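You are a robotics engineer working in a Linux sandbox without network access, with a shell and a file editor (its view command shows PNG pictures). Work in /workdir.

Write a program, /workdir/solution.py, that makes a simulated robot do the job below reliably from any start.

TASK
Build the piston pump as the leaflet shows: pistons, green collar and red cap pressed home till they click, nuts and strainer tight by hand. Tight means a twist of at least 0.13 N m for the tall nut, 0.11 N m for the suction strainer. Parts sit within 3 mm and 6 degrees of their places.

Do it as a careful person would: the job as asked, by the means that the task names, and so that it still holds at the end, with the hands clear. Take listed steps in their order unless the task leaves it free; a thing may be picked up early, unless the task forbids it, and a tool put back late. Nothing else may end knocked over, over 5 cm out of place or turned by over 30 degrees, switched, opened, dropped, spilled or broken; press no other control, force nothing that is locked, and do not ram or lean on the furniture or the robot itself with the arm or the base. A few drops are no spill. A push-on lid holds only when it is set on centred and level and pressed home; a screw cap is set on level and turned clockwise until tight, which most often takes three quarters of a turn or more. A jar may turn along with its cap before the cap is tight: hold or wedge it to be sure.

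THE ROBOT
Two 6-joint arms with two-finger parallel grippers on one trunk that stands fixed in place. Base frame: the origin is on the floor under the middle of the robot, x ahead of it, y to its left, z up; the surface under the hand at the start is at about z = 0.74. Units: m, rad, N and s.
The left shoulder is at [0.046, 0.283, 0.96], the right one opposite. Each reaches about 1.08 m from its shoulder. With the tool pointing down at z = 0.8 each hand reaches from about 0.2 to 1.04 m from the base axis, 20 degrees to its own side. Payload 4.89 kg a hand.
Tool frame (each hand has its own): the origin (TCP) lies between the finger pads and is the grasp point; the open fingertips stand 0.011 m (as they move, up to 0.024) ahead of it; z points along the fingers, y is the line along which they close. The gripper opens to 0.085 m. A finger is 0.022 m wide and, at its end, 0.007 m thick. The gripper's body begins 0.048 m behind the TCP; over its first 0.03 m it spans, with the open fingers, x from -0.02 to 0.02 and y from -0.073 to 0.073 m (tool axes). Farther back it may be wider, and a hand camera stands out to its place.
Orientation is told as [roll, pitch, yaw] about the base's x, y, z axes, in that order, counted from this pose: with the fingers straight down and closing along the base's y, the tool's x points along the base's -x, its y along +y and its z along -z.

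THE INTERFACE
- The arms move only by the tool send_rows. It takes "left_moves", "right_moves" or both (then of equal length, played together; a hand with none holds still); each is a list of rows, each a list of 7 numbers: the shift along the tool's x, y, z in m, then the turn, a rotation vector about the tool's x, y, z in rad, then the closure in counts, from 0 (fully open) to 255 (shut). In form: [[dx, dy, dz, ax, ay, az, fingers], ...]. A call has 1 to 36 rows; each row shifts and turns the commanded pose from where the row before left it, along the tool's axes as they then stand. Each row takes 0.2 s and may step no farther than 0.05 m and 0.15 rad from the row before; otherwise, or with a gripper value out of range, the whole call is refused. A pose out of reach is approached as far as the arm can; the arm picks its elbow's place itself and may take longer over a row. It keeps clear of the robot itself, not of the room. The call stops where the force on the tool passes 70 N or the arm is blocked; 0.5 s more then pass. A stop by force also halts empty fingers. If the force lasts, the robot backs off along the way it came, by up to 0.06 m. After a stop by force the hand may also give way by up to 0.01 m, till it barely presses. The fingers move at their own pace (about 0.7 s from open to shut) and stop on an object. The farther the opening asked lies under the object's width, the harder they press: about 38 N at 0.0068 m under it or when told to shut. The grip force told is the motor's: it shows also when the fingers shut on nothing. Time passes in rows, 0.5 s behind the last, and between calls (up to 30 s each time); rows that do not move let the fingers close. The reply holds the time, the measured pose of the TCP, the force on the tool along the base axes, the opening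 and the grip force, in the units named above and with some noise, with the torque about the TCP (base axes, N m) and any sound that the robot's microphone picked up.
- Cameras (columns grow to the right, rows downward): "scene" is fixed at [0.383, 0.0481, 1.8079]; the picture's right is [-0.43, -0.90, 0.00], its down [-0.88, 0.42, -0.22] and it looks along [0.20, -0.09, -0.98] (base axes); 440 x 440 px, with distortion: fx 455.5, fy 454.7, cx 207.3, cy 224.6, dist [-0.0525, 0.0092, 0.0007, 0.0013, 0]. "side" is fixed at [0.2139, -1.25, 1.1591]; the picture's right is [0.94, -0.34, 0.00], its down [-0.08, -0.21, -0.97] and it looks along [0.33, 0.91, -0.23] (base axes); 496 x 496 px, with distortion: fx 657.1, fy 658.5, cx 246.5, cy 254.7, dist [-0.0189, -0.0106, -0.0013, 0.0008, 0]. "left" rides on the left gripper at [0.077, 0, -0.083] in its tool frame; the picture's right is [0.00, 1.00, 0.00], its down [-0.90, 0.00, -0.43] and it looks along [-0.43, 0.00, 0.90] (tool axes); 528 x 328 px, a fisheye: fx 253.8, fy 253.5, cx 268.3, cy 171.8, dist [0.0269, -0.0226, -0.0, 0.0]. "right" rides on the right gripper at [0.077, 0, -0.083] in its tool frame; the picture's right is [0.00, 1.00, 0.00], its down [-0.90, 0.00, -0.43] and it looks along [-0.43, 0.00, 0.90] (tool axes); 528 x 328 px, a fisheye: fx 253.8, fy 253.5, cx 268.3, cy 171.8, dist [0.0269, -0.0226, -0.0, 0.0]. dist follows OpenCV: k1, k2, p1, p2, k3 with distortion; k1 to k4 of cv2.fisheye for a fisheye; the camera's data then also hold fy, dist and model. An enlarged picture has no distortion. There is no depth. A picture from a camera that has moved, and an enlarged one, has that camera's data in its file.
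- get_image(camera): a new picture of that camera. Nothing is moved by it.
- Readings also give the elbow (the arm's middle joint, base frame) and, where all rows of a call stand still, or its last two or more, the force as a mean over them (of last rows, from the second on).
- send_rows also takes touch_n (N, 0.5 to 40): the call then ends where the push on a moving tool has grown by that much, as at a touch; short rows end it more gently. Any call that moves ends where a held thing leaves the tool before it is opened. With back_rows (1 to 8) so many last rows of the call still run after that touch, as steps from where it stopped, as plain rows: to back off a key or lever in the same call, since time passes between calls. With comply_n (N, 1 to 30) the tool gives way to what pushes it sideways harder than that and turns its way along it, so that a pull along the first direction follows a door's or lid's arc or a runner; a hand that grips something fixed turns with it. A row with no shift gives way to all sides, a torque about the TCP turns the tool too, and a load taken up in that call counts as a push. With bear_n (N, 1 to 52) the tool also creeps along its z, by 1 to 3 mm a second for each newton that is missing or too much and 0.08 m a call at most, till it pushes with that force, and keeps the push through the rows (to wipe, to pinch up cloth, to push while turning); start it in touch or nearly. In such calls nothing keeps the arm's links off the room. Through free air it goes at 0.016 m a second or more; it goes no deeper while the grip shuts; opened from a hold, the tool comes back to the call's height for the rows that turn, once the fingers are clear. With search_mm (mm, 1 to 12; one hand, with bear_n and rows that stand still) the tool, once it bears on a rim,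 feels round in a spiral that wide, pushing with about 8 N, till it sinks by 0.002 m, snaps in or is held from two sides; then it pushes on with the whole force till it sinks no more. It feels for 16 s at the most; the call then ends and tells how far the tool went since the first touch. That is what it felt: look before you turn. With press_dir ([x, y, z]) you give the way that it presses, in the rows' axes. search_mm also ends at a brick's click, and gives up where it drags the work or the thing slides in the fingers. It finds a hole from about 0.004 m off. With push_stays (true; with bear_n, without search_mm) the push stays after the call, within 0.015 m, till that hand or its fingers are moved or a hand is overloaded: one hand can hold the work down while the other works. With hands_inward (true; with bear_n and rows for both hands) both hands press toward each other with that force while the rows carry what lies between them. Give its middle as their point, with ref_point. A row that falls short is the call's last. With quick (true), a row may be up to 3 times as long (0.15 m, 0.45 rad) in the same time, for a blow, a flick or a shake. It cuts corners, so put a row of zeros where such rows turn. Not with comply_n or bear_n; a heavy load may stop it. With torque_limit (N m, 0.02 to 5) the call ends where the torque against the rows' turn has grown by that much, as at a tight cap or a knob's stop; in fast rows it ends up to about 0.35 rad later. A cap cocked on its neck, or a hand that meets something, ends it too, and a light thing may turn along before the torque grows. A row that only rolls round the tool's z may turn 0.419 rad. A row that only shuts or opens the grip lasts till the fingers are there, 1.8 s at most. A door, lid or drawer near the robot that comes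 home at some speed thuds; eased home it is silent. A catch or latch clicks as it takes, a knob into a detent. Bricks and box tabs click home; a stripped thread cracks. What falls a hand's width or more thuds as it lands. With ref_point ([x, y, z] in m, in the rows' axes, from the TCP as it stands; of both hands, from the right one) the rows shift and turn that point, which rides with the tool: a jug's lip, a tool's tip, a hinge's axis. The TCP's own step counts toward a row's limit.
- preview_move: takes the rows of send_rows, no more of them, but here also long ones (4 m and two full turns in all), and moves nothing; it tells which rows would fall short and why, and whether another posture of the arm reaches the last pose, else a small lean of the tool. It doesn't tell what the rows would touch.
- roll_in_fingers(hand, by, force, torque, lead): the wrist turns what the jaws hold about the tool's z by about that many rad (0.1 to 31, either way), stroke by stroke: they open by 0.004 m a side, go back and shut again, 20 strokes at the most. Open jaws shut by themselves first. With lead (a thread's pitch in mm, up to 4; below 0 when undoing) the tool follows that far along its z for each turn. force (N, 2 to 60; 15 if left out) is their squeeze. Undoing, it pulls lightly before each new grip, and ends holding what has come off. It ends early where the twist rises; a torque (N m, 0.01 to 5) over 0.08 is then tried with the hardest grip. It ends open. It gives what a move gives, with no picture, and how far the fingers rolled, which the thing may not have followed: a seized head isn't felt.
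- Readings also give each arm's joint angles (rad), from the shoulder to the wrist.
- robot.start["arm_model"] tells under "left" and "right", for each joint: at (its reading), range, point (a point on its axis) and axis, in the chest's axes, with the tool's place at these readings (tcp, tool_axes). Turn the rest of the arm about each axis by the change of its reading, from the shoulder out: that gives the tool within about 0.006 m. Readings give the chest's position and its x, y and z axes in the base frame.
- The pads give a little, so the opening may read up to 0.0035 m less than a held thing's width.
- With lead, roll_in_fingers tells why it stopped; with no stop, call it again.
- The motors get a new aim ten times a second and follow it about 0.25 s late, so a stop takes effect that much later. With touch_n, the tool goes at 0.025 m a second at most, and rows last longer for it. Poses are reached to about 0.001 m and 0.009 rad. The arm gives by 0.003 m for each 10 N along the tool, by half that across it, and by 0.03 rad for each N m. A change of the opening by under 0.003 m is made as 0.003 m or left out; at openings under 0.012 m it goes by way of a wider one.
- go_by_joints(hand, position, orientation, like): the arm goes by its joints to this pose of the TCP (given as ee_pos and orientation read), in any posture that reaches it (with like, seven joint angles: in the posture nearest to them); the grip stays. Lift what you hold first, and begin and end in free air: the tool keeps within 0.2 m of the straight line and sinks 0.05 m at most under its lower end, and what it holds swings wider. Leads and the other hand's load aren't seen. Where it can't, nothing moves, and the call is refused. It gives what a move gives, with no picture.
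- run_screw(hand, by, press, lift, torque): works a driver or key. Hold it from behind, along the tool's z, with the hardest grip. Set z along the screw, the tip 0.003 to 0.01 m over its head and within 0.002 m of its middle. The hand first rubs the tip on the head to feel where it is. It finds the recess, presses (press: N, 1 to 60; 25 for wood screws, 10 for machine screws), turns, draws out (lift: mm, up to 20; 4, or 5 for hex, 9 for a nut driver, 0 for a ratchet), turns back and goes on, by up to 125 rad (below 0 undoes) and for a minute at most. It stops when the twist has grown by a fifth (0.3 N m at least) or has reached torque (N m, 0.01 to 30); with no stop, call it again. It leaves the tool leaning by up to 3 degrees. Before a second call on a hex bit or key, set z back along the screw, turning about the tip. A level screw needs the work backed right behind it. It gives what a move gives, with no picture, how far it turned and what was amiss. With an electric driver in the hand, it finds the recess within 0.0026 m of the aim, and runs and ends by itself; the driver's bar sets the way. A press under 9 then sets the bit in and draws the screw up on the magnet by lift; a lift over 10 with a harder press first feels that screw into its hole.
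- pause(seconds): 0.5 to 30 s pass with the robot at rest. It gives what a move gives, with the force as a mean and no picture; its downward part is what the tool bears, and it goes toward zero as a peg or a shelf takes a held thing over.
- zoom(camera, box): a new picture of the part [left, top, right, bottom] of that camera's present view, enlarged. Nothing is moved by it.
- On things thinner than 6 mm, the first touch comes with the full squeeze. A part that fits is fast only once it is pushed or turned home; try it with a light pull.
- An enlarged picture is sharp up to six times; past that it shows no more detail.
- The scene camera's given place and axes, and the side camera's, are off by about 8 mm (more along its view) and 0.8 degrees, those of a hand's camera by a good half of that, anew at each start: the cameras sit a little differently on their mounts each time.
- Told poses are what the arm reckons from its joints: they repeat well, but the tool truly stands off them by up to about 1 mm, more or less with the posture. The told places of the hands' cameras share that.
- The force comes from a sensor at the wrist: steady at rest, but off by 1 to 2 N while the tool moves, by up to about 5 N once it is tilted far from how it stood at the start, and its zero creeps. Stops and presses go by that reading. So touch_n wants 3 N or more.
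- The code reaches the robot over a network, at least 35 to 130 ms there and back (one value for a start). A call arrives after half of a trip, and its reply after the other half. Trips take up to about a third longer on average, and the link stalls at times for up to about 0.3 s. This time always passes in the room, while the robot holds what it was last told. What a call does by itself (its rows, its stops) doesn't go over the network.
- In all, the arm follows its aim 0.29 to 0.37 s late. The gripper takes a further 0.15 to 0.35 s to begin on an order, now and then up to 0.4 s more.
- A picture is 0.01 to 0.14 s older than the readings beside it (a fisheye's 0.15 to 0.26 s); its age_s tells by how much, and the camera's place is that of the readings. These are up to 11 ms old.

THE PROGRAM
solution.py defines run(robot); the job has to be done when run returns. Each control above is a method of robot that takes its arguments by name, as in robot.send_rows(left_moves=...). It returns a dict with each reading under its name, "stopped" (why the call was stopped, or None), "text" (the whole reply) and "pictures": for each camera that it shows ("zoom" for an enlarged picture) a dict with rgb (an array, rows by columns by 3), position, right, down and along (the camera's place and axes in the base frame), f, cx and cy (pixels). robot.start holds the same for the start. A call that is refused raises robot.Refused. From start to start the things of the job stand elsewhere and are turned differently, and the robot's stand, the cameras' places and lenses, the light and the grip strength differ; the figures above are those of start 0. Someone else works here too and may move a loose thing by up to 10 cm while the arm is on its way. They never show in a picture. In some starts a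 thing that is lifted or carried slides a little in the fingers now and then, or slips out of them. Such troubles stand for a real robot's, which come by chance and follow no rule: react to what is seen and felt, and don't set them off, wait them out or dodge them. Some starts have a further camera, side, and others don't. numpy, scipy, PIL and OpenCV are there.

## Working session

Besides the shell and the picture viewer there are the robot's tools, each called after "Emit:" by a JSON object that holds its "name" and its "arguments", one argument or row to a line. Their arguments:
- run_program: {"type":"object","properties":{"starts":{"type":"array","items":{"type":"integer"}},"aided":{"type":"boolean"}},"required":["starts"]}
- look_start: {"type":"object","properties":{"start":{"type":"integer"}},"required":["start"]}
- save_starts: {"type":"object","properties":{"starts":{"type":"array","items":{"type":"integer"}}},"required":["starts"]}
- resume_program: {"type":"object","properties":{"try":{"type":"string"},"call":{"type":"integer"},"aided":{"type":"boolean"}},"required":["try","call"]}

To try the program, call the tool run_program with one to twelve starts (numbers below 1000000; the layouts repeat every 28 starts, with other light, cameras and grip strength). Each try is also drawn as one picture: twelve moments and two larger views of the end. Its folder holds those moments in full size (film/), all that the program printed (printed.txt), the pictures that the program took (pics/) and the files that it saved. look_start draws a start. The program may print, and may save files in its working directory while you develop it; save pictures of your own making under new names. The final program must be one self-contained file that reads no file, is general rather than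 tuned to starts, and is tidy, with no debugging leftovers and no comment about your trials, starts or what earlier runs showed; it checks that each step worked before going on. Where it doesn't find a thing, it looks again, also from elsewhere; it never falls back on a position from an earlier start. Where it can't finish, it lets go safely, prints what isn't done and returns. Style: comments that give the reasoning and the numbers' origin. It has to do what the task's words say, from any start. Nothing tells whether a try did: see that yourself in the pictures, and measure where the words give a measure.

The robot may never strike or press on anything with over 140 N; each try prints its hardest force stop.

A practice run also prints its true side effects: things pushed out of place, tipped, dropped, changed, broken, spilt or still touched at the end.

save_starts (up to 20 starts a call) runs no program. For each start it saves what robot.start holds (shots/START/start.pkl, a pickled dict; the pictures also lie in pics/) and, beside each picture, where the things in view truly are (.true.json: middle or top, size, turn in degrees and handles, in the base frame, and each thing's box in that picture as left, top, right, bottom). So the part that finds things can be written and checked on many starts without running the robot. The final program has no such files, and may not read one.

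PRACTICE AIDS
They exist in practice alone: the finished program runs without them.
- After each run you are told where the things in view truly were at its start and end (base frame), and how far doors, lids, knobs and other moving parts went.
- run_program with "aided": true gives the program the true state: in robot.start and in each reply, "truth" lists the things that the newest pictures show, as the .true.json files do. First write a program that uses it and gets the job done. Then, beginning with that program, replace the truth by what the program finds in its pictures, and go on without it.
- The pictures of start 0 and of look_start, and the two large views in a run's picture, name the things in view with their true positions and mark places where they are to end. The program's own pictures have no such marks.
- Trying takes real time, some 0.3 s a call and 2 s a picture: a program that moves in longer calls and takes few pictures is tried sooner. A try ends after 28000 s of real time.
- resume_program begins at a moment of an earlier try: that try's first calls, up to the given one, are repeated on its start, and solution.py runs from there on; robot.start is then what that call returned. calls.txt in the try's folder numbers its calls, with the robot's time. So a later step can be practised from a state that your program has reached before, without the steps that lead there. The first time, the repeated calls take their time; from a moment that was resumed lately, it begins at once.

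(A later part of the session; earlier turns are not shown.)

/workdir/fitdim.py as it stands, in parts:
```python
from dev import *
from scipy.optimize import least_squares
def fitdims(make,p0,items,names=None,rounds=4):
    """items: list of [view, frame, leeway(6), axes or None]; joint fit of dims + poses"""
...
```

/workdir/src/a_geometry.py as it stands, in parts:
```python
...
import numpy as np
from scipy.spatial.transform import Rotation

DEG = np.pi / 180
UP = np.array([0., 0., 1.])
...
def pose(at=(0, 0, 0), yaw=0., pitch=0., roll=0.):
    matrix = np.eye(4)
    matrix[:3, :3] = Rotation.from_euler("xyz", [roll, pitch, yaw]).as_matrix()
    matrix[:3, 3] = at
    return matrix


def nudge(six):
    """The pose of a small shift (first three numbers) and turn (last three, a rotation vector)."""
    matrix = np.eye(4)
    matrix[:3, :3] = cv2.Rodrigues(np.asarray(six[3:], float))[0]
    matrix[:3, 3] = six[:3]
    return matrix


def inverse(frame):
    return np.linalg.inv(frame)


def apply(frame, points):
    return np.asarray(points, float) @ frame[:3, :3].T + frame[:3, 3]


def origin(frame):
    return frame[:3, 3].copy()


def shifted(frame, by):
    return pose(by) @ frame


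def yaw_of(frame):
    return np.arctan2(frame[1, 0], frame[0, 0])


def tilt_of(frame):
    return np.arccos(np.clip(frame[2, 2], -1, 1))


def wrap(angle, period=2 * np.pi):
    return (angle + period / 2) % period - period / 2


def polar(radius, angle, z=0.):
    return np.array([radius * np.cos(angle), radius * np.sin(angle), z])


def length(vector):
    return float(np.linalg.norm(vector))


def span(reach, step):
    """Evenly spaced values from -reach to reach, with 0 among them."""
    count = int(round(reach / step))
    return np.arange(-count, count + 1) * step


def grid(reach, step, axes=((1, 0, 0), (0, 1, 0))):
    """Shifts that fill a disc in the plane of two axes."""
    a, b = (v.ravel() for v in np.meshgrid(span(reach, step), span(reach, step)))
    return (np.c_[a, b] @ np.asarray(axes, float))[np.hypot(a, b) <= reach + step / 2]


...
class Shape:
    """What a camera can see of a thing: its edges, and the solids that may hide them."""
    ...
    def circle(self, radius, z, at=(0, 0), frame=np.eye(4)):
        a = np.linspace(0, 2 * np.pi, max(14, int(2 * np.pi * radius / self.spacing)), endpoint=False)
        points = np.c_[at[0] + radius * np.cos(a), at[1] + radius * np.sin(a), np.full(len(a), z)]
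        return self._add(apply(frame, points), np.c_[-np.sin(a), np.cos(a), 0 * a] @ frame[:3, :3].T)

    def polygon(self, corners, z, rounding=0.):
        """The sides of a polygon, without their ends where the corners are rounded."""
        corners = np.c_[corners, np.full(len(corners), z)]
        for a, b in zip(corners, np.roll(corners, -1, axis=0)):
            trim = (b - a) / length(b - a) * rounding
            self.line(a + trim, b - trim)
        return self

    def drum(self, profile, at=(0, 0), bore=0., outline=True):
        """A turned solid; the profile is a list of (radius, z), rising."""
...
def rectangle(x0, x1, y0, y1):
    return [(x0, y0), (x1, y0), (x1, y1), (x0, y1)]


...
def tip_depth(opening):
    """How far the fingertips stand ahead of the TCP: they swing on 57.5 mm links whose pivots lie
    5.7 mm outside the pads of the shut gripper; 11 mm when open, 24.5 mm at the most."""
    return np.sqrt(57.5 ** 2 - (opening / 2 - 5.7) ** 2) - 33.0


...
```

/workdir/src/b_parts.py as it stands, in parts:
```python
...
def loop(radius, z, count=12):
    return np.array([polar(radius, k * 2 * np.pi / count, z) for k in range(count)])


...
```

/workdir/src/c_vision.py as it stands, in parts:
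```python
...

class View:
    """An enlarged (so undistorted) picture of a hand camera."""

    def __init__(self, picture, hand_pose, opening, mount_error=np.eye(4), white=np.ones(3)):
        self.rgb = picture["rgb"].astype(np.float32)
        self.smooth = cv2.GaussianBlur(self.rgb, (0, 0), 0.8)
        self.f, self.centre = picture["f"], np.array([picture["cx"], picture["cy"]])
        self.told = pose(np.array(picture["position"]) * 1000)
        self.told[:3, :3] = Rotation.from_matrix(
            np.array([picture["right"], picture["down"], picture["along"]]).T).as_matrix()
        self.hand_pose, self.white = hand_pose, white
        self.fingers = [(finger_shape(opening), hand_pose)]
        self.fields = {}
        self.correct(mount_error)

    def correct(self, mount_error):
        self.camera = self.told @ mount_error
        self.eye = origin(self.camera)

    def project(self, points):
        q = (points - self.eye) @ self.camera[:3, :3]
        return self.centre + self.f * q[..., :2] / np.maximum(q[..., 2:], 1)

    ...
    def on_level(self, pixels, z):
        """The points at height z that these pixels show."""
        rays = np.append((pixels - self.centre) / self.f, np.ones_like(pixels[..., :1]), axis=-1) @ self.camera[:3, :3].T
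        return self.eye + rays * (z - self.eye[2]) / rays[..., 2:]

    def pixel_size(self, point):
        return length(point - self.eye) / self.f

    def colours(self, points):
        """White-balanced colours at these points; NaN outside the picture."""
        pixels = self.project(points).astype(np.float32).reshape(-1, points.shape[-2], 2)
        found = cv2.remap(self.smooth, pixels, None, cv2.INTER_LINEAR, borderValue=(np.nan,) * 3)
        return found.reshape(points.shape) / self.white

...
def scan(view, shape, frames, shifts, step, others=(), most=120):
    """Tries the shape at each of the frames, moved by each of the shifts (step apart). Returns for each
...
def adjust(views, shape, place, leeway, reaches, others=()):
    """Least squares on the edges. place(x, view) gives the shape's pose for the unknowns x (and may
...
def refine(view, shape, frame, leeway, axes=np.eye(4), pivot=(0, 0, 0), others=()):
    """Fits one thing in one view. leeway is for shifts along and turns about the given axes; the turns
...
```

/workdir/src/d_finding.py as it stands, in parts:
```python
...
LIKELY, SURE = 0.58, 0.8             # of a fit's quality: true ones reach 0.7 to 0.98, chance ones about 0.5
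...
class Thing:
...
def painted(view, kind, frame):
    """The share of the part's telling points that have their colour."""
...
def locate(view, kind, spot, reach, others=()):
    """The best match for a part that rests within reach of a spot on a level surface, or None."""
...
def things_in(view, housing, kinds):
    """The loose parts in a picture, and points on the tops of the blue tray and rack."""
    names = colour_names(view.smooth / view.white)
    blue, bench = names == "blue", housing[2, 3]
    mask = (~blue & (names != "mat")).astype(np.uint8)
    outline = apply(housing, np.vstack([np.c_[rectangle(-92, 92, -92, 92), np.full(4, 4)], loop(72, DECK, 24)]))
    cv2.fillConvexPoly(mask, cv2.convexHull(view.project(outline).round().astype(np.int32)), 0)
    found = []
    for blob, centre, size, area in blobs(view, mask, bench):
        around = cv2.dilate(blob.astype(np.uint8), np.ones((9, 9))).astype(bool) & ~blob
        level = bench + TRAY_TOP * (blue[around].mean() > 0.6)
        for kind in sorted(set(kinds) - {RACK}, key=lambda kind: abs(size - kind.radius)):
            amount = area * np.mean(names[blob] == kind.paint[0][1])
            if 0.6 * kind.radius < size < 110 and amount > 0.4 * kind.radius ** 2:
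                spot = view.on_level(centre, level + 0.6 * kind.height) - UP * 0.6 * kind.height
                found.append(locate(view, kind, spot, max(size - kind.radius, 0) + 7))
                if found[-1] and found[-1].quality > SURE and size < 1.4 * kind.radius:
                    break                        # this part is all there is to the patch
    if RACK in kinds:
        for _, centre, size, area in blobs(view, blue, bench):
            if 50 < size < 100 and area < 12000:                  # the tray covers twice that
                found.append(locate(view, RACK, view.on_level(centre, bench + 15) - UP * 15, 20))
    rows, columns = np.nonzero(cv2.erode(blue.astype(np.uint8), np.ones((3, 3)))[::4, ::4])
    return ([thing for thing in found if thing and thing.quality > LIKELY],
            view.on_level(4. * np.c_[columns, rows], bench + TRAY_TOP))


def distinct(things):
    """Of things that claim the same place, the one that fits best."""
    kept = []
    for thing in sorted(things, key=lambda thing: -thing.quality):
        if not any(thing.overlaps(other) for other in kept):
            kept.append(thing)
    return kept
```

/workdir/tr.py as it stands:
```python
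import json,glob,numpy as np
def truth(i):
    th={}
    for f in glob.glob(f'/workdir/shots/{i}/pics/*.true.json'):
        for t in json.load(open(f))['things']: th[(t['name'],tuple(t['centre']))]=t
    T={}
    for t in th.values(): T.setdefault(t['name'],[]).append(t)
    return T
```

```bash
cd /workdir && cat > src/e_hand.py <<'E'

# ------------------------------------------------------------------------------------ the hands
# A hand's axes: origin at the TCP, z up the fingers, y along their closing, the camera behind (at -x).

class Trouble(Exception):
    """A step did not work; it may on another attempt."""


class Hand:
    FLIP = np.array([-1, 1, -1])                 # from the hand's axes to the tool's
    # The arm, from robot.start["arm_model"]: upper arm and forearm together, then the wrist's offsets.
    ARM, ASIDE, OUTWARD, WRIST = 817., 134., 100., 242.

    def __init__(self, robot, side):
        self.robot, self.side, self.sign = robot, side, 1 if side == "left" else -1
        self.read(robot.start)
        self.aim, self.closure = self.pose, 0    # what the robot was last told; its rows count from there
        chest = np.array(robot.start["chest position"])
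        self.base = (chest + robot.start["arm_model"][side]["point"][0]) * 1000
        picture = robot.start["pictures"][side]
        self.lens = inverse(self.pose) @ camera_of(picture)
        self.fisheye = picture["f"], np.array([picture["cx"], picture["cy"]]), np.array(picture["rgb"].shape[1::-1])
        # The calibration: the camera's true place, the colour of grey, the housing as this arm reckons.
        self.mount_error, self.white, self.housing = np.eye(4), np.ones(3), None

    def read(self, reply):
        roll, pitch, yaw = reply[self.side + "_orientation"]
        self.pose = pose(np.array(reply[self.side + "_ee_pos"]) * 1000, yaw, pitch, roll)
        self.opening = reply[self.side + "_grip_width"] * 1000
        self.force = np.array(reply[self.side + "_wrist_force"])
        self.text = reply["text"]
        return reply

    def spare_reach(self, frame):
        wrist = apply(frame, UP * self.WRIST) - self.base
        out = np.sqrt(max(length(wrist[:2]) ** 2 - self.ASIDE ** 2, 0)) - self.OUTWARD
        return self.ARM - np.hypot(out, wrist[2])

    def within_reach(self, frame, spare=15):
        """The pose, drawn towards the arm's base as far as need be."""
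        inward = (self.base - origin(frame)) * [1, 1, 0]
        while self.spare_reach(frame) < spare:
            frame = shifted(frame, inward * 5 / length(inward))
        return frame

    def twist(self, frame):
        """The last joint's angle at this pose; it has 175 degrees each way."""
        dx, dy = (origin(frame) - self.base)[:2]
        return wrap(yaw_of(frame) - np.arctan2(dy, dx) - self.sign * np.arcsin(self.ASIDE / np.hypot(dx, dy)))

    def rows_to(self, goal, step, eased):
        """Rows from the aim to the goal, turning the way round that the wrist allows."""
        start, end = (np.r_[origin(frame), Rotation.from_matrix(frame[:3, :3]).as_euler("xyz")[::-1]]
                      for frame in (self.aim, goal))
        change = end - start
        change[3] += 2 * np.pi * round((self.twist(goal) - self.twist(self.aim) - change[3]) / (2 * np.pi))
        count = max(length(change[:3]) / step, np.abs(change[3:]).sum() / 0.145, 0.5)
        shares = np.linspace(0, 1, int(np.ceil(count * (1.5 if eased else 1))) + 1)
        if eased:                                # starts and ends gently, at 1.5 times the mean speed midway
            shares = shares ** 2 * (3 - 2 * shares)
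        frames = [pose(now[:3], *now[3:]) for now in start + shares[:, None] * change]
        self.aim = goal
        return [self.row(inverse(a) @ b) for a, b in zip(frames, frames[1:])]

    def row(self, move=np.eye(4)):
        turn = Rotation.from_matrix(move[:3, :3]).as_rotvec()
        return [*map(float, np.r_[self.FLIP * origin(move) / 1000, self.FLIP * turn]), self.closure]

    def send(self, rows, **options):
        """Plays the rows; returns why they were stopped, or None."""
        for first in range(0, len(rows), 36):
            reply = self.read(self.robot.send_rows(**{self.side + "_moves": rows[first:first + 36]}, **options))
            if reply["stopped"] or "bear_n" in options:
                self.aim = self.pose
                return reply["stopped"]
        return None

    def move(self, *goals, step=45.):
        """Through free air."""
        stopped = self.send([row for goal in goals for row in self.rows_to(goal, step, eased=True)])
        if stopped or length(origin(self.pose) - origin(goals[-1])) > 6:
            self.aim = self.pose
            raise Trouble(f"the {self.side} arm did not get where it was sent: {stopped or 'out of reach'}")

    def trim(self, tolerance=0.25):
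        """The joints stick a little, which leaves up to 1 mm; asks for what is missing till it is there."""
        for _ in range(4):
            missing = inverse(self.pose) @ self.aim
            if length(origin(missing)) < tolerance:
                return
            self.send([self.row(pose(0.8 * origin(missing))), self.row()])

    def feel(self, goal, touch=5., step=1.5):
        """Goes slowly till the goal or a touch; returns how far it stayed short."""
        way = origin(goal) - origin(self.aim)
        self.send(self.rows_to(goal, step, eased=False), touch_n=touch)
        return float((origin(goal) - origin(self.pose)) @ way / max(length(way), 1e-6))

    def press(self, force, rows=8, way=-UP, **options):
        """Bears on what it touches for so many rows."""
        along = self.FLIP * (self.aim[:3, :3].T @ way)
        self.send([self.row()] * rows, bear_n=force, press_dir=[float(v) for v in along], **options)

    def open_to(self, opening):
        self.closure = int(np.clip(round((85.3 - opening) / 0.3345), 0, 255))      # measured: 0.3345 mm a count
        self.send([self.row()])

    def view(self, box):
        self.read(self.robot.pause(seconds=0.5))                  # a picture is up to 0.26 s old
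        picture = self.robot.zoom(camera=self.side, box=[int(round(v)) for v in box])["pictures"]["zoom"]
        return View(picture, self.pose, self.opening, self.mount_error, self.white)

    def look(self, point, size):
        """An enlarged picture that spans size mm about the point."""
        f, centre, pixels = self.fisheye
        x, y, z = apply(inverse(self.pose @ self.lens @ self.mount_error), point)
        middle = centre + f * np.arctan2(np.hypot(x, y), z) * np.array([x, y]) / max(np.hypot(x, y), 1e-6)
        half = np.clip(f * np.arctan(size / 2 / length([x, y, z])), 44, 150)       # 44: six times enlarged
        middle = np.clip(middle, half, pixels - half)
        return self.view([*(middle - half), *(middle + half)])

    def facing(self, point, distance, yaw, slant=25.5 * DEG):
        """The pose in which the camera looks at the point, so much off the vertical."""
        frame = pose(yaw=yaw, pitch=25.5 * DEG - slant)
        return self.within_reach(shifted(frame, point - apply(frame @ self.lens, UP * distance)))
E
python3 - <<'E'
s=open('/workdir/src/c_vision.py').read()
s=s.replace('''        self.told = pose(np.array(picture["position"]) * 1000)
        self.told[:3, :3] = Rotation.from_matrix(
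            np.array([picture["right"], picture["down"], picture["along"]]).T).as_matrix()
''','''        self.told = camera_of(picture)
''')
s=s.replace('''class View:''','''def camera_of(picture):
    frame = pose(np.array(picture["position"]) * 1000)
    frame[:3, :3] = Rotation.from_matrix(np.array([picture["right"], picture["down"], picture["along"]]).T).as_matrix()
    return frame


class View:''')
open('/workdir/src/c_vision.py','w').write(s)
s=open('/workdir/src/a_geometry.py').read()
s=s.replace("from scipy.spatial","from scipy.optimize import least_squares\nfrom scipy.spatial")
open('/workdir/src/a_geometry.py','w').write(s)
s=open('/workdir/src/d_finding.py').read()
s=s.replace('''    rows, columns = np.nonzero(cv2.erode(blue.astype(np.uint8), np.ones((3, 3)))[::4, ::4])
    return ([thing for thing in found if thing and thing.quality > LIKELY],
            view.on_level(4. * np.c_[columns, rows], bench + TRAY_TOP))
''','''    # Any wide patch is the leaflet or lies off the bench. The leaflet leans back, so its foot counts most.
    wide = cv2.morphologyEx(mask, cv2.MORPH_OPEN, np.ones((25, 25)))
    clutter = []
    for patch, level, top in ((cv2.erode(blue.astype(np.uint8), np.ones((3, 3))), TRAY_TOP, TRAY_TOP), (wide, 0, 45)):
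        rows, columns = np.nonzero(patch[::4, ::4])
        clutter.append(view.on_level(4. * np.c_[columns, rows], bench + level) + UP * (top - level))
    return [thing for thing in found if thing and thing.quality > LIKELY], np.vstack(clutter)
''')
s=s.replace("and points on the tops of the blue tray and rack","and points on top of whatever else stands on the bench")
s+='''

def find_housing(view, bench):
    """Its rim first, then its turn. None if it is not in the picture."""
    rim = Shape(4.).circle(70.5, DECK).circle(22, DECK).circle(11.15, SEAT).drum([(71, 15), (71, DECK - 1)], bore=21, outline=False)
    middle = view.on_level(np.array(view.rgb.shape[1::-1]) / 2, bench)
    score, frame = scan(view, rim, [pose(middle)], grid(300, 2.5), 2.5)[0]
    turned = scan(view, HOUSING, [frame @ pose(yaw=yaw) for yaw in span(np.pi, 4 * DEG)], grid(6, 2), 2, most=300)
    return turned[0][1] if score > 0.5 and turned[0][0] > 0.35 else None


def calibrate(views, housing):
    """The error of a camera's mount and the housing's pose, such that all views of it agree; with the
    share of its edges that they then show."""
    def place(x, view):
        view.correct(nudge(x[:6]))
        return shifted(housing, x[6:9]) @ pose(yaw=x[9])

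    def misfit(x):
        return np.concatenate([(view.project(apply(place(x * leeway, view), marks)) - pixels).ravel()
                               for view, pixels in zip(views, seen)] + [3 * x])
    marks, seen, leeway = HOUSING.points[::10], [], np.array([5, 5, 8, 0.01, 0.01, 0.01, 20, 20, 20, 0.05])
    for view in views:                           # each view by itself gives a first answer
        frames = [shifted(housing, UP * dz) @ pose(yaw=yaw) for dz in span(15, 3) for yaw in span(3 * DEG, 1.5 * DEG)]
        frame = scan(view, HOUSING, frames, grid(24, 1.5), 1.5, most=250)[0][1]
        seen.append(view.project(apply(refine(view, HOUSING, frame, [3, 3, 3, 0.02, 0.02, 0.02])[1], marks)))
    first = least_squares(misfit, np.zeros(10), loss="soft_l1").x * leeway
    x, share = adjust(views, HOUSING, lambda x, view: place(first + x, view), leeway, (3, 2, 2, 2))
    return nudge((first + x)[:6]), place(first + x, views[0]), share
'''
open('/workdir/src/d_finding.py','w').write(s)
E
python3 - <<'E'
from tr import *
import sys; sys.path.insert(0,'/workdir')
mx=[]
for s in range(28):
    T=truth(s); H=np.array([t['centre'] for t in T['sprung piston']]).mean(0)-[.1,.235,0]
    for n,l in T.items():
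        for t in l:
            r=np.array(t['centre'])-H
            if r[0]>.12: mx.append((round(r[0]*1e3),round(r[1]*1e3),n[-7:],s))
print(sorted([m for m in mx if abs(m[1])<300])[-25:]); print(sorted([m for m in mx if abs(m[1])>=300])[-10:])
E
```

```text
[(135, 74, 'amshaft', 2), (137, -113, 'er tube', 4), (138, 27, 'amshaft', 25), (143, 67, 'er tube', 9), (146, -189, 'er tube', 8), (154, -15, 'er tube', 9), (154, 77, 'er tube', 25), (155, -219, 'er tube', 25), (157, -70, 'amshaft', 13), (158, -215, 'amshaft', 14), (158, -192, 'er tube', 13), (160, 33, 'bearing', 13), (162, -22, 'bearing', 15), (167, -247, 'er tube', 5), (170, -96, 'amshaft', 1), (170, -55, 'er tube', 16), (172, 147, 'bearing', 23), (174, -26, 'er tube', 23), (175, 48, 'bearing', 7), (178, -114, 'amshaft', 7), (179, -121, 'er tube', 15), (189, 62, 'er tube', 5), (190, -10, 'er tube', 7), (194, -42, 'er tube', 9), (252, -202, 'er tube', 21)]
[(126, -374, 'or ring', 3), (135, -422, 'or ring', 9), (142, -385, 'or ring', 2), (160, -308, 'er tube', 24), (176, -469, 'er tube', 15), (210, -433, 'or ring', 27)]
```

```bash
cd /workdir && cat > src/f_plan.py <<'E'

# ------------------------------------------------------------------------------------- the plan

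class Grip:
    """A way to hold a part: across this width, the fingertips so low over its foot, the hand so turned."""

    def __init__(self, width, low, turn, at=(0, 0)):
        self.width, self.low = width, low
        self.frame = pose((at[0], at[1], low + tip_depth(width)), turn)


ALL_ROUND = span(np.pi, 15 * DEG)[1:]
GRIPS = {
    MAIN_BEARING: [Grip(42, 5, turn) for turn in ALL_ROUND],
    # Across its width the fingers keep 6 mm outward of its middle, to pass the stud at 192 degrees.
    ELEMENT: [Grip(30, 12, turn, (6, 0)) for turn in (0, np.pi)] + [Grip(31.8, 12, turn) for turn in (90 * DEG, -90 * DEG)],
    CAMSHAFT: [Grip(14, 46, turn) for turn in ALL_ROUND],
    CAM_BEARING: [Grip(38, 8, turn) for turn in ALL_ROUND],
    COLLAR: [Grip(33, 2.8, turn) for turn in ALL_ROUND],
    TUBE: [Grip(15, 11, turn) for turn in ALL_ROUND],
    # The ring is too wide for the hand: one finger goes into its hole, midway between two stud holes.
    RING: [Grip(41.3, 2.5, angle + side * 90 * DEG, polar(45.3, angle))
           for angle in (np.array([[0], [126], [246]]) + span(20, 20)).ravel() * DEG for side in (-1, 1)],
    NUT: [Grip(17, 4, turn) for turn in ALL_ROUND[3::4]],
    CAP: [Grip(20, 4, turn) for turn in ALL_ROUND],
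    STRAINER: [Grip(33.4, 21, turn) for turn in ALL_ROUND],
}


class Step:
    """A part and its place on the housing. Coming along its axis, it first meets its guide entry mm
    before that place. yaw is the hand's there, for parts that may sit turned any way."""

    def __init__(self, kind, place, entry, method, yaw=None):
        self.kind, self.place, self.entry, self.method, self.yaw = kind, place, entry, method, yaw


def leaflet():
    elements = [pose(yaw=angle) @ pose((DOWEL_CIRCLE - DOWELS_AT, 0, DECK)) for angle in ELEMENT_ANGLES]
    shaft = pose((0, 0, SEAT + 12 - 22), -90 * DEG)               # its flange rests on the main bearing
    ring = pose((0, 0, DECK + 26 + 14))                           # it rests on the tubes' shoulders
    return [Step(MAIN_BEARING, pose((0, 0, SEAT)), DECK - SEAT, "seat", 0),
            *[Step(ELEMENT, element, 16, "seat") for element in elements],
            *[Step(PISTON, element @ pose(BORE - [12, 0, 0], pitch=90 * DEG), 14, "plug") for element in elements],
            Step(CAMSHAFT, shaft, 22, "seat"),
            Step(CAM_BEARING, shaft @ pose((THROW, 0, 24)), 40, "seat", 0),
            Step(COLLAR, shaft @ pose((0, 0, 38)), 26, "snap", 0),
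            *[Step(TUBE, element @ pose(PORT - 8 * UP), 8, "seat", 0) for element in elements],
            Step(RING, ring, STUD_TOP - ring[2, 3], "seat"),
            *[Step(NUT, ring @ pose(polar(STUD_CIRCLE, angle, 12)), 13, "screw", 0) for angle in STUD_ANGLES],
            Step(CAP, ring @ pose((*OUTLET[:2], 16.6)), 12.5, "snap", 0),
            Step(STRAINER, ring @ pose((*NIPPLE[:2], 12)), 9, "screw", 0)]
E
cat > src/g_cell.py <<'E'

# ------------------------------------------------------------------------- moving about the bench

class Bench:
    """The two hands, and what they know of the things around the housing."""
    # Where to look for parts, from the housing: a first round covers the mat, the rest overlap it.
    SPOTS = ([(x, y) for y in (-430, -170, 80, 300) for x in (-110, 100)]
             + [(0, y) for y in (400, 190, -50, -300, -500)] + [(230, y) for y in (-420, -150, 100, 350)])

    def __init__(self, robot):
        self.hands = [Hand(robot, "left"), Hand(robot, "right")]
        self.housing = pose((600, 0, 740))       # until it is found; the task gives the bench's height
        self.loose, self.clutter, self.fitted = [], np.zeros((0, 3)), []

    # ---- what is in the way

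    def obstacles(self, without=None):
        """Points on top of everything that stands on the bench."""
        sides = np.vstack([Shape(6.).polygon(rectangle(-a, a, -a, a), z).points for a, z in ((91, 7.3), (80, 16))])
        points = [self.clutter, apply(self.housing, np.vstack([sides, loop(71, DECK, 60), loop(60, STUD_TOP, 24)]))]
        for thing in self.loose + [Thing(step.kind, self.housing @ step.place) for step in self.fitted]:
            kind = thing.kind
            if kind is RACK:
                points.append(apply(thing.frame, np.vstack([kind.shape.points + (dx, 0, 0) for dx in (0, -12)])))
            elif thing is not without:
                points.append(apply(thing.frame, np.vstack([loop(kind.radius, z, 24) for z in (kind.height / 2, kind.height)])))
        return np.vstack(points)

    def clearance(self, frame, opening, obstacles):
        """How far the fingers, at this pose and opening, keep from the obstacles. Their section was
        measured: 22 by 8 mm for the last 18 mm, widening from there to the knuckles."""
        x, y, z = apply(inverse(frame), obstacles).T
        rise = z + tip_depth(opening)
        beside = np.abs(x) - np.interp(rise, [18, 36, 38], [11, 13.5, 19.5])
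        beyond = np.abs(y) - opening / 2 - np.interp(rise, [18, 48, 75], [8, 31, 42])
        return float(np.max([beside, beyond, -rise], axis=0).min())

    def travel(self, hand, goal, hang=25., spread=75.):
        """Up, across and down, no higher than what stands on the way asks for. The hand and its load hang
        so far under the TCP and spread so far around it."""
        here, there = origin(hand.aim), origin(goal)
        route = [here, there]
        for end in (here, there):                # a corner beside the leaflet is left and entered along x
            x, y = (end - origin(self.housing))[:2]
            if x > 60 and abs(y) > 280 and abs(here[1] - there[1]) > 100:
                route.insert(1, end - (x - 60, 0, 0))
        route[1:-1] = sorted(route[1:-1], key=lambda point: abs(point[1] - here[1]))
        passed = np.vstack([np.linspace(a, b, 30) for a, b in zip(route, route[1:])])[:, :2]
        tops = self.obstacles()
        near = np.linalg.norm(tops[:, None, :2] - passed, axis=2).min(axis=1) < spread
        height = max(tops[near, 2].max(initial=self.housing[2, 3]) + hang + 12, min(here[2], there[2]))
        legs = []
        for point, turned in [(here, hand.aim), *[(point, hand.aim) for point in route[1:-1]], (there, goal)]:
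            leg = turned.copy()
            leg[:3, 3] = point[0], point[1], max(point[2], height)
            legs.append(hand.within_reach(leg, 3))
        legs = [hand.aim, *legs, goal]
        hand.move(*[b for a, b in zip(legs, legs[1:]) if not np.allclose(a, b, atol=0.01)] or [goal])

    def use(self, hand):
        """Sends the other hand out of the way, high up on its own side."""
        for other in self.hands:
            rest = pose((400, other.sign * 550, 1050))
            if other is not hand and length(origin(other.aim) - origin(rest)) > 20:
                self.travel(other, rest)

    # ---- looking

    def calibrate(self):
        """Finds the housing, and has each hand look at it from five sides."""
        right, found = self.hands[1], None
        self.use(right)
        for x, y in ((560, -100), (560, 150), (560, -350), (400, -100)):
            right.move(right.within_reach(pose((x, y, 1110))))
            found = find_housing(right.view((148, 0, 388, 240)), self.housing[2, 3])
            if found is not None:
                break
        else:
            raise Trouble("the housing was not found")
        self.housing = found
        for hand in self.hands[::-1]:
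            self.use(hand)
            middle, views = apply(self.housing, UP * DECK), []
            for yaw, slant, distance in ((0, 25.5, 240), (0, 0, 240), (75, 25.5, 220), (0, 35, 320), (-75, 25.5, 220)):
                self.travel(hand, hand.facing(middle, distance, yaw * DEG, slant * DEG))
                views.append(hand.look(middle, 190))
            hand.mount_error, hand.housing, share = calibrate(views, self.housing)
            if share < 0.6:
                raise Trouble(f"the {hand.side} camera could not be calibrated")
            deck = apply(hand.housing, np.vstack([loop(radius, DECK, 20) for radius in (30, 38, 45)]))
            hand.white = np.nanmedian(np.vstack([view.colours(deck) for view in views]), axis=0)
            self.housing = hand.housing

    def survey(self, spot, kinds):
        """Looks at 0.36 m of the bench about a spot and notes what is there."""
        point = origin(self.housing) + (*spot, 0)
        # The hand stays upright, 0.32 m over the bench, and never goes farther ahead than the housing's rim.
        frame = pose(point + (min(-8, 60 - spot[0]), 0, 320))
        hand = max(self.hands, key=lambda hand: hand.spare_reach(frame) + 300 * (hand.sign * spot[1] > 0))
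        self.use(hand)
        self.travel(hand, hand.within_reach(frame))
        things, clutter = things_in(hand.look(point, 360), hand.housing, kinds)
        self.loose = distinct(self.loose + things)
        self.clutter = np.vstack([self.clutter, clutter])
        for thing in self.loose:
            if thing.kind is RING:
                self.clutter = self.clutter[np.linalg.norm((self.clutter - thing.middle)[:, :2], axis=1) > 85]

    def missing(self):
        held = [thing.kind for thing in self.loose + self.fitted]
        return [kind for kind in [*ON_THE_BENCH, RACK] if held.count(kind) < kind.count]

    def take_stock(self):
        for spot in self.SPOTS[7::-1]:
            self.survey(spot, [*ON_THE_BENCH, RACK])
        for spot in self.SPOTS[8:]:
            if self.missing():
                self.survey(spot, self.missing())
E
cat > src/h_job.py <<'E'

# ------------------------------------------------------------------------------------ the assembly

class Job(Bench):
    GAP = 5.                                     # between a pad and the part, before the fingers close

    def placing(self, hand, step, held):
        """The hand's pose that puts the part, held as it is, in its place."""
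        place = hand.housing @ step.place
        if step.yaw is not None:
            place = pose(origin(place), yaw_of(hand.housing) + step.yaw + yaw_of(held))
        return place @ inverse(held)

    def choose(self, thing, step, hands):
        """The hand and grip with room for the fingers and the least strain on reach and wrist."""
        obstacles, options = self.obstacles(without=thing), []
        for hand in hands:
            for grip in GRIPS[thing.kind]:
                pick = thing.frame @ grip.frame
                ends = [shifted(pick, UP * 50), shifted(self.placing(hand, step, inverse(grip.frame)), UP * (step.entry + 30))]
                spare = min(hand.spare_reach(frame) for frame in ends)
                twists = [abs(hand.twist(frame)) for frame in ends]
                if spare > 5 and max(twists) < 165 * DEG:
                    room = self.clearance(pick, grip.width + 2 * self.GAP, obstacles)
                    options.append((min(room, 8) + min(spare, 100) / 50 - 0.5 * sum(twists) - 0.7 * abs(yaw_of(pick)), hand, grip))
        return max(options, key=lambda option: option[0], default=(0, None, None))[1:]

    def inspect(self, hand, thing, pick):
        """Looks at a part from over it, and corrects its pose."""
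        kind = thing.kind
        over = pose((*thing.middle[:2], thing.middle[2] + kind.height / 2 + 50 + 1.5 * max(kind.radius, 20)), yaw_of(pick))
        self.travel(hand, hand.within_reach(over, 8))
        view = hand.look(thing.middle, max(85, 2.7 * kind.radius))
        foot = thing.middle[2] - kind.height / 2 - self.housing[2, 3]
        level = hand.housing[2, 3] + TRAY_TOP * (foot > TRAY_TOP / 2)
        found = locate(view, kind, np.r_[thing.middle[:2], level], 10)
        if not found or found.quality < LIKELY:
            self.loose.remove(thing)
            raise Trouble(f"the {kind.name} is no longer where it was")
        thing.frame = found.frame

    def grasp(self, hand, thing, pick, width, rise):
        """Lowers the open fingers round a part from so high over its grip, and closes them."""
        hand.open_to(width + 2 * self.GAP)
        self.travel(hand, shifted(pick, UP * (rise + 6)), hang=-1000)
        hand.trim()
        if hand.feel(pick, step=3) > 1.5:
            raise Trouble(f"the fingers met something on their way to the {thing.kind.name}")
        hand.trim()
        hand.open_to(width - 8)
        self.loose.remove(thing)
        self.check_hold(hand, thing.kind, width)
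        held = inverse(hand.pose) @ thing.frame
        return shifted(held, (0, -apply(held, origin(inverse(thing.frame) @ pick))[1], 0))     # the pads centre it

    def check_hold(self, hand, kind, width):
        if not -4.5 < hand.opening - width < 2.5:                 # the pads give by up to 3.5 mm
            raise Trouble(f"the {kind.name} is not in the fingers")

    def fetch(self, step):
        kind = step.kind
        things = sorted([thing for thing in self.loose if thing.kind is kind], key=lambda thing: -thing.quality)
        thing = things[0]
        hand, grip = self.choose(thing, step, self.hands)
        self.use(hand)
        hand.open_to(85)
        self.inspect(hand, thing, thing.frame @ grip.frame)
        hand, grip = self.choose(thing, step, [hand])
        held = self.grasp(hand, thing, thing.frame @ grip.frame, grip.width, kind.height - grip.low)
        return hand, grip, held

    def measure(self, hand, kind, held):
        """The part's pose in the fingers, in which it may have slid or swung."""
        frame = hand.pose @ held
        view = hand.look(apply(frame, kind.middle), max(2.6 * kind.radius, 1.4 * kind.height) + 12)
        frame = hand.pose @ held
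        frames = [hand.pose @ pose(pitch=pitch) @ held for pitch in span(9 * DEG, 3 * DEG)]
        results = scan(view, kind.shape, frames, grid(6, 0.6, hand.pose[:3, [0, 2]].T), 0.6)
        found = best_fit(view, kind, results[:2], [2, 0.3, 2, 0.01, 0.1, 0.02], hand.pose)
        if not found:
            return held
        return inverse(hand.pose) @ found.frame

    def bring(self, hand, step, grip, held):
        """Carries the part to just before its guide. Returns the hand's pose with the part in its place."""
        goal = self.placing(hand, step, held)
        hang = -origin(held)[2]
        self.travel(hand, shifted(goal, UP * (step.entry + 10)), hang, 75 + step.kind.radius)
        self.check_hold(hand, step.kind, grip.width)
        self.measure(hand, step.kind, held)
        hand.move(shifted(goal, UP * (step.entry + 3)))
        hand.trim()
        return goal

    def lower(self, hand, step, goal):
        left = hand.feel(goal, step=1.5)
        if left > 1.5:
            hand.press(12, search_mm=3)
        return hand.pose[2, 3] - goal[2, 3]

    def release(self, hand, grip):
        hand.open_to(grip.width + 7)
        hand.move(shifted(hand.aim, UP * 45))

    def seat(self, step):
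        hand, grip, held = self.fetch(step)
        goal = self.bring(hand, step, grip, held)
        early = {MAIN_BEARING: 3.7, CAM_BEARING: 8.5}.get(step.kind, -1)
        self.lower(hand, step, shifted(goal, UP * early))
        self.release(hand, grip)
        self.verify(hand, step)

    def verify(self, hand, step):
        kind, place = step.kind, hand.housing @ step.place
        middle = apply(place, kind.middle)
        hand.open_to(85) if hand.pose[2, 3] > self.housing[2, 3] + 130 else None
        self.travel(hand, hand.within_reach(pose((*middle[:2], hand.housing[2, 3] + 150 + 60 * (kind is RING)), yaw_of(hand.aim)), 8))
        view = hand.look(middle, max(70, 2.7 * kind.radius))
        others = [(HOUSING, hand.housing)] + [(done.kind.shape, hand.housing @ done.place) for done in self.fitted]
        results = scan(view, kind.shape, [shifted(place, UP * dz) for dz in range(0, 12)], grid(1, 0.5), 0.6, others)
        return best_fit(view, kind, results[:2], [0.3, 0.3, 2, 0.02, 0.02, 0.05], others=others)

    def build(self):
        for step in leaflet()[len(self.fitted):]:
            getattr(self, step.method)(step)
            self.fitted.append(step)


def run(robot):
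    job = Job(robot)
    job.calibrate()
    job.take_stock()
    job.build()
E
cat > wrap.py <<'E'

# ======================================================================= development wrapper
import os,pickle,time,traceback,base64,zlib
np.set_printoptions(suppress=True,linewidth=170,precision=2)
_LOG=open('log.txt','w'); _N=[0]; _T0=time.time()
def log(*a):
    _LOG.write(' '.join(str(x) for x in a)+'\n'); _LOG.flush()
_print=print
def print(*a):
    log('PRINT',*a); _print(*a)
def six(f): 
    return np.r_[origin(f),Rotation.from_matrix(f[:3,:3]).as_euler('xyz')[::-1]/DEG]
KINDS={k.name:k for k in globals().values() if isinstance(k,Kind)}
class _Proxy:
    def __init__(s,r): s.r=r; s.start=r.start; s.Refused=r.Refused; s.job=None
    def __getattr__(s,name):
        def call(**k):
            _N[0]+=1
            r=getattr(s.r,name)(**k)
            side=k.get('hand') or ('left' if 'left_moves' in k else 'right' if 'right_moves' in k else None)
            a={q:(len(v) if q.endswith('moves') else np.round(v,2) if q in('press_dir','ref_point') else v) for q,v in k.items()}
            if name=='send_rows': a['c']=k[side+'_moves'][-1][6]
            line=f'{_N[0]} {name} '+' '.join(f'{q}={v}' for q,v in a.items())
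            if side and side+'_ee_pos' in r:
                h=[h for h in s.job.hands if h.side==side][0]; o=r[side+'_orientation']
                p=pose(np.array(r[side+'_ee_pos'])*1e3,o[2],o[1],o[0]); H=h.housing if h.housing is not None else np.eye(4)
                line+=f" | t{r['time_s']:.0f} at{np.round(six(inverse(H)@p),1)} err{np.round(origin(p)-origin(h.aim),1)} F{np.round(r[side+'_wrist_force'],1)} Tq{np.round(r[side+'_wrist_torque'],2)} w{r[side+'_grip_width']*1e3:.1f} f{r[side+'_finger_force']}"
            txt=[l for l in r.get('text','').split('\n') if l.strip() and not l.startswith(('time_s','left_','right_','chest'))]
            if name not in('zoom',): line+=' || '+' / '.join(txt)
            extra=[q for q in r if q not in s.start and q!='truth']
            if extra: line+=f' EXTRA {[(q,r[q]) for q in extra]}'
            log(line); return r
        return call
os.makedirs('fits',exist_ok=True)
_view=Hand.view; _VIEWS=[]
def _v(s,box):
    v=_view(s,box); v.n=_N[0]; v.side=s.side; v.im=None
    pic=dict(rgb=v.rgb.astype(np.uint8),f=v.f,cx=v.centre[0],cy=v.centre[1],position=origin(v.told)/1e3,right=v.told[:3,0],down=v.told[:3,1],along=v.told[:3,2])
    pickle.dump(dict(pic=pic,hand=s.pose,opening=s.opening,mount=s.mount_error,white=s.white,housing=s.housing,side=s.side,fitted=len(_JOB[0].fitted)),open(f'fits/{v.n:04d}.pkl','wb'))
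    cv2.imwrite(f'fits/{v.n:04d}.jpg',pic['rgb'][...,::-1])
    return v
Hand.view=_v
_best=best_fit
def best_fit(view,kind,results,leeway,axes=np.eye(4),others=()):
    t=_best(view,kind,results,leeway,axes,others)
    if view.pixel_size(origin(results[0][1]) if results else view.eye)<.45 and results:
        H=[h for h in _JOB[0].hands if h.side==view.side][0].housing
        f=t.frame if t else results[0][1]
        log(f'   fit@{view.n} {kind.name} scan {results[0][0]:.2f}',f'q {t.quality:.2f}' if t else f'NONE paint {painted(view,kind,f):.2f}','in housing',np.round(six(inverse(H)@f),1),'in hand',np.round(six(inverse(view.hand_pose)@f),1))
        if view.im is None or (t and t.quality>view.im):
            view.im=t.quality if t else 0
            im=view.rgb.astype(np.uint8)[...,::-1].copy(); P,_=kind.shape.seen(f,view,others)
            for u in view.project(apply(f,P)): cv2.circle(im,(int(u[0]*16),int(u[1]*16)),14,(0,0,255) if t else (255,0,255),-1,cv2.LINE_AA,4)
            cv2.imwrite(f'fits/{view.n:04d}.jpg',im)
            pickle.dump((kind.name,f),open(f'fits/{view.n:04d}.fit','wb'))
    return t
def _save(j):
    st=dict(n=_N[0],housing=j.housing,clutter=j.clutter.astype(np.float32),loose=[(t.kind.name,t.frame,t.quality) for t in j.loose],fitted=len(j.fitted),
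            hands=[{k:v for k,v in h.__dict__.items() if k not in('robot','text')} for h in j.hands],
            rest={k:v for k,v in j.__dict__.items() if k not in('hands','housing','clutter','loose','fitted','robot')})
    pickle.dump(st,open(f'state{len(j.fitted):02d}.pkl','wb')); log(f'==== checkpoint {len(j.fitted)} call {_N[0]} real {time.time()-_T0:.0f}s')
class _Stop(BaseException): pass
class _Fitted(list):
    def append(s,x):
        list.append(s,x); _save(_JOB[0])
        if len(s)>=STOP: raise _Stop()
_JOB=[None]; _init=Job.__init__; _cal=Job.calibrate; _stock=Job.take_stock
def _i(j,robot):
    _init(j,robot); robot.job=j; _JOB[0]=j; j.fitted=_Fitted()
    if STATE:
        st=pickle.loads(zlib.decompress(base64.b64decode(STATE))); _N[0]=st['n']
        j.housing,j.clutter=st['housing'],st['clutter'].astype(float); j.loose=[Thing(KINDS[n],f,q) for n,f,q in st['loose']]
        j.fitted=_Fitted(leaflet()[:st['fitted']]); j.__dict__.update(st['rest'])
        for h,d in zip(j.hands,st['hands']): h.__dict__.update(d)
def _c(j):
    if not STATE:
        _cal(j)
        for h in j.hands: log('cal',h.side,six(h.mount_error),six(h.housing),h.white)
def _s(j):
    if not STATE:
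        _stock(j); log('stock',[(t.kind.name,round(t.quality,2),np.round(t.middle-origin(j.housing)),round(tilt_of(t.frame)/DEG)) for t in j.loose]); _save(j)
        if STOP==0: raise _Stop()
Job.__init__=_i; Job.calibrate=_c; Job.take_stock=_s
_run=run
def run(robot):
    try: _run(_Proxy(robot))
    except _Stop: pass
    except Exception: log(traceback.format_exc()); _print(traceback.format_exc()[-500:])
    _print('fitted',len(_JOB[0].fitted),'calls',_N[0],'real',round(time.time()-_T0))
E
cat > build.py <<'E'
#!/usr/bin/env python3
"""build.py final | build.py STOP [run_dir checkpoint] [+extra.py]"""
import sys,glob,pickle,base64,zlib
src=''.join(open(f).read() for f in sorted(glob.glob('/workdir/src/[a-z]_*.py')))
args=[a for a in sys.argv[1:] if not a.startswith('+')]; extra=''.join(open(a[1:]).read() for a in sys.argv[1:] if a.startswith('+'))
if args[0]!='final':
    state=None
    if len(args)>1:
        raw=open(f'/workdir/runs/{args[1]}/state{int(args[2]):02d}.pkl','rb').read(); state=base64.b64encode(zlib.compress(raw)).decode()
        print('resume',args[1],'call',pickle.loads(raw)['n'])
    src+=f'\nSTOP={int(args[0])}\nSTATE={state!r}\n'+open('/workdir/wrap.py').read()+extra
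compile(src,'solution.py','exec'); open('/workdir/solution.py','w').write(src)
E
chmod +x build.py; ./build.py 4
```

```text
(no output)
```

Emit:
{"name": "run_program", "arguments": {
  "starts": [0,2]
}}

```text
start 0: the program ran to its end; ended at 302 s after 177 calls; force stops 0; side effects: none; picture: runs/011_start0/film.png
truly, at the start (base frame, m): main bearing middle [0.609, 0.325, 0.746], turned -16.0 degrees; camshaft middle [0.755, -0.184, 0.772], turned -125.0 degrees; cam bearing middle [0.463, 0.159, 0.747], turned 38.0 degrees; pump element middle [0.506, 0.086, 0.753], turned 172.0 degrees; transfer tube middle [0.571, -0.22, 0.755], turned -106.0 degrees; pump element middle [0.664, 0.154, 0.753], turned -174.0 degrees; transfer tube middle [0.557, -0.333, 0.755], turned 67.0 degrees; pump element middle [0.695, 0.322, 0.753], turned -163.0 degrees; transfer tube middle [0.765, -0.295, 0.755], turned -46.0 degrees; collector ring middle [0.687, -0.418, 0.755], turned -175.0 degrees; sprung piston middle [0.735, 0.266, 0.758], turned -90.0 degrees; tall nut middle [0.644, -0.224, 0.762], turned -84.0 degrees; sprung piston middle [0.735, 0.22, 0.758], turned -90.0 degrees; tall nut middle [0.688, -0.212, 0.762], turned -84.0 degrees; sprung piston middle [0.735, 0.174, 0.758], turned -90.0 degrees; tall nut middle [0.641, -0.275, 0.762], turned -88.0 degrees
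truly, at the end (base frame, m): main bearing middle [0.635, -0.015, 0.773], turned -16.0 degrees; camshaft middle [0.755, -0.184, 0.772], turned -125.0 degrees; cam bearing middle [0.463, 0.159, 0.747], turned 38.0 degrees; pump element middle [0.686, -0.016, 0.787], turned 167.0 degrees; transfer tube middle [0.571, -0.22, 0.755], turned -106.0 degrees; pump element middle [0.61, -0.059, 0.787], turned 53.0 degrees; transfer tube middle [0.557, -0.333, 0.755], turned 67.0 degrees; pump element middle [0.61, 0.029, 0.787], turned -40.0 degrees; transfer tube middle [0.765, -0.295, 0.755], turned -46.0 degrees; collector ring middle [0.687, -0.418, 0.755], turned -175.0 degrees; sprung piston middle [0.735, 0.266, 0.758], turned -90.0 degrees; tall nut middle [0.644, -0.224, 0.762], turned -84.0 degrees; sprung piston middle [0.735, 0.22, 0.758], turned -90.0 degrees; tall nut middle [0.688, -0.212, 0.762], turned -84.0 degrees; sprung piston middle [0.735, 0.174, 0.758], turned -90.0 degrees; tall nut middle [0.641, -0.275, 0.762], turned -88.0 degrees
fitted 4 calls 177 real 262

start 2: the program ran to its end; ended at 287 s after 182 calls; force stops 0; side effects: none; picture: runs/011_start2/film.png
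truly, at the start (base frame, m): main bearing middle [0.569, 0.02, 0.746], turned 134.0 degrees; camshaft middle [0.72, -0.091, 0.772], turned 71.0 degrees; cam bearing middle [0.49, 0.149, 0.747], turned -120.0 degrees; pump element middle [0.475, 0.002, 0.753], turned 147.0 degrees; transfer tube middle [0.471, -0.556, 0.755], turned 55.0 degrees; pump element middle [0.617, 0.105, 0.753], turned -178.0 degrees; transfer tube middle [0.432, -0.153, 0.755], turned 174.0 degrees; pump element middle [0.488, 0.067, 0.753], turned 174.0 degrees; transfer tube middle [0.516, -0.406, 0.755], turned -56.0 degrees; collector ring middle [0.727, -0.55, 0.755], turned -159.0 degrees; sprung piston middle [0.685, 0.116, 0.758], turned -90.0 degrees; tall nut middle [0.568, -0.331, 0.767], turned -94.0 degrees; sprung piston middle [0.685, 0.07, 0.758], turned -90.0 degrees; tall nut middle [0.602, -0.425, 0.762], turned -82.0 degrees; sprung piston middle [0.685, 0.024, 0.758], turned -90.0 degrees; tall nut middle [0.594, -0.386, 0.762], turned -110.0 degrees
truly, at the end (base frame, m): main bearing middle [0.585, -0.165, 0.773], turned 133.0 degrees; camshaft middle [0.72, -0.091, 0.772], turned 71.0 degrees; cam bearing middle [0.49, 0.149, 0.747], turned -120.0 degrees; pump element middle [0.559, -0.209, 0.787], turned 51.0 degrees; transfer tube middle [0.471, -0.556, 0.755], turned 55.0 degrees; pump element middle [0.636, -0.165, 0.787], turned 168.0 degrees; transfer tube middle [0.432, -0.153, 0.755], turned 174.0 degrees; pump element middle [0.559, -0.12, 0.787], turned -40.0 degrees; transfer tube middle [0.516, -0.406, 0.755], turned -56.0 degrees; collector ring middle [0.727, -0.55, 0.755], turned -159.0 degrees; sprung piston middle [0.685, 0.116, 0.758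], turned -90.0 degrees; tall nut middle [0.568, -0.331, 0.767], turned -94.0 degrees; sprung piston middle [0.685, 0.07, 0.758], turned -90.0 degrees; tall nut middle [0.602, -0.425, 0.762], turned -82.0 degrees; sprung piston middle [0.685, 0.024, 0.758], turned -90.0 degrees; tall nut middle [0.594, -0.386, 0.762], turned -110.0 degrees
fitted 4 calls 182 real 247
```

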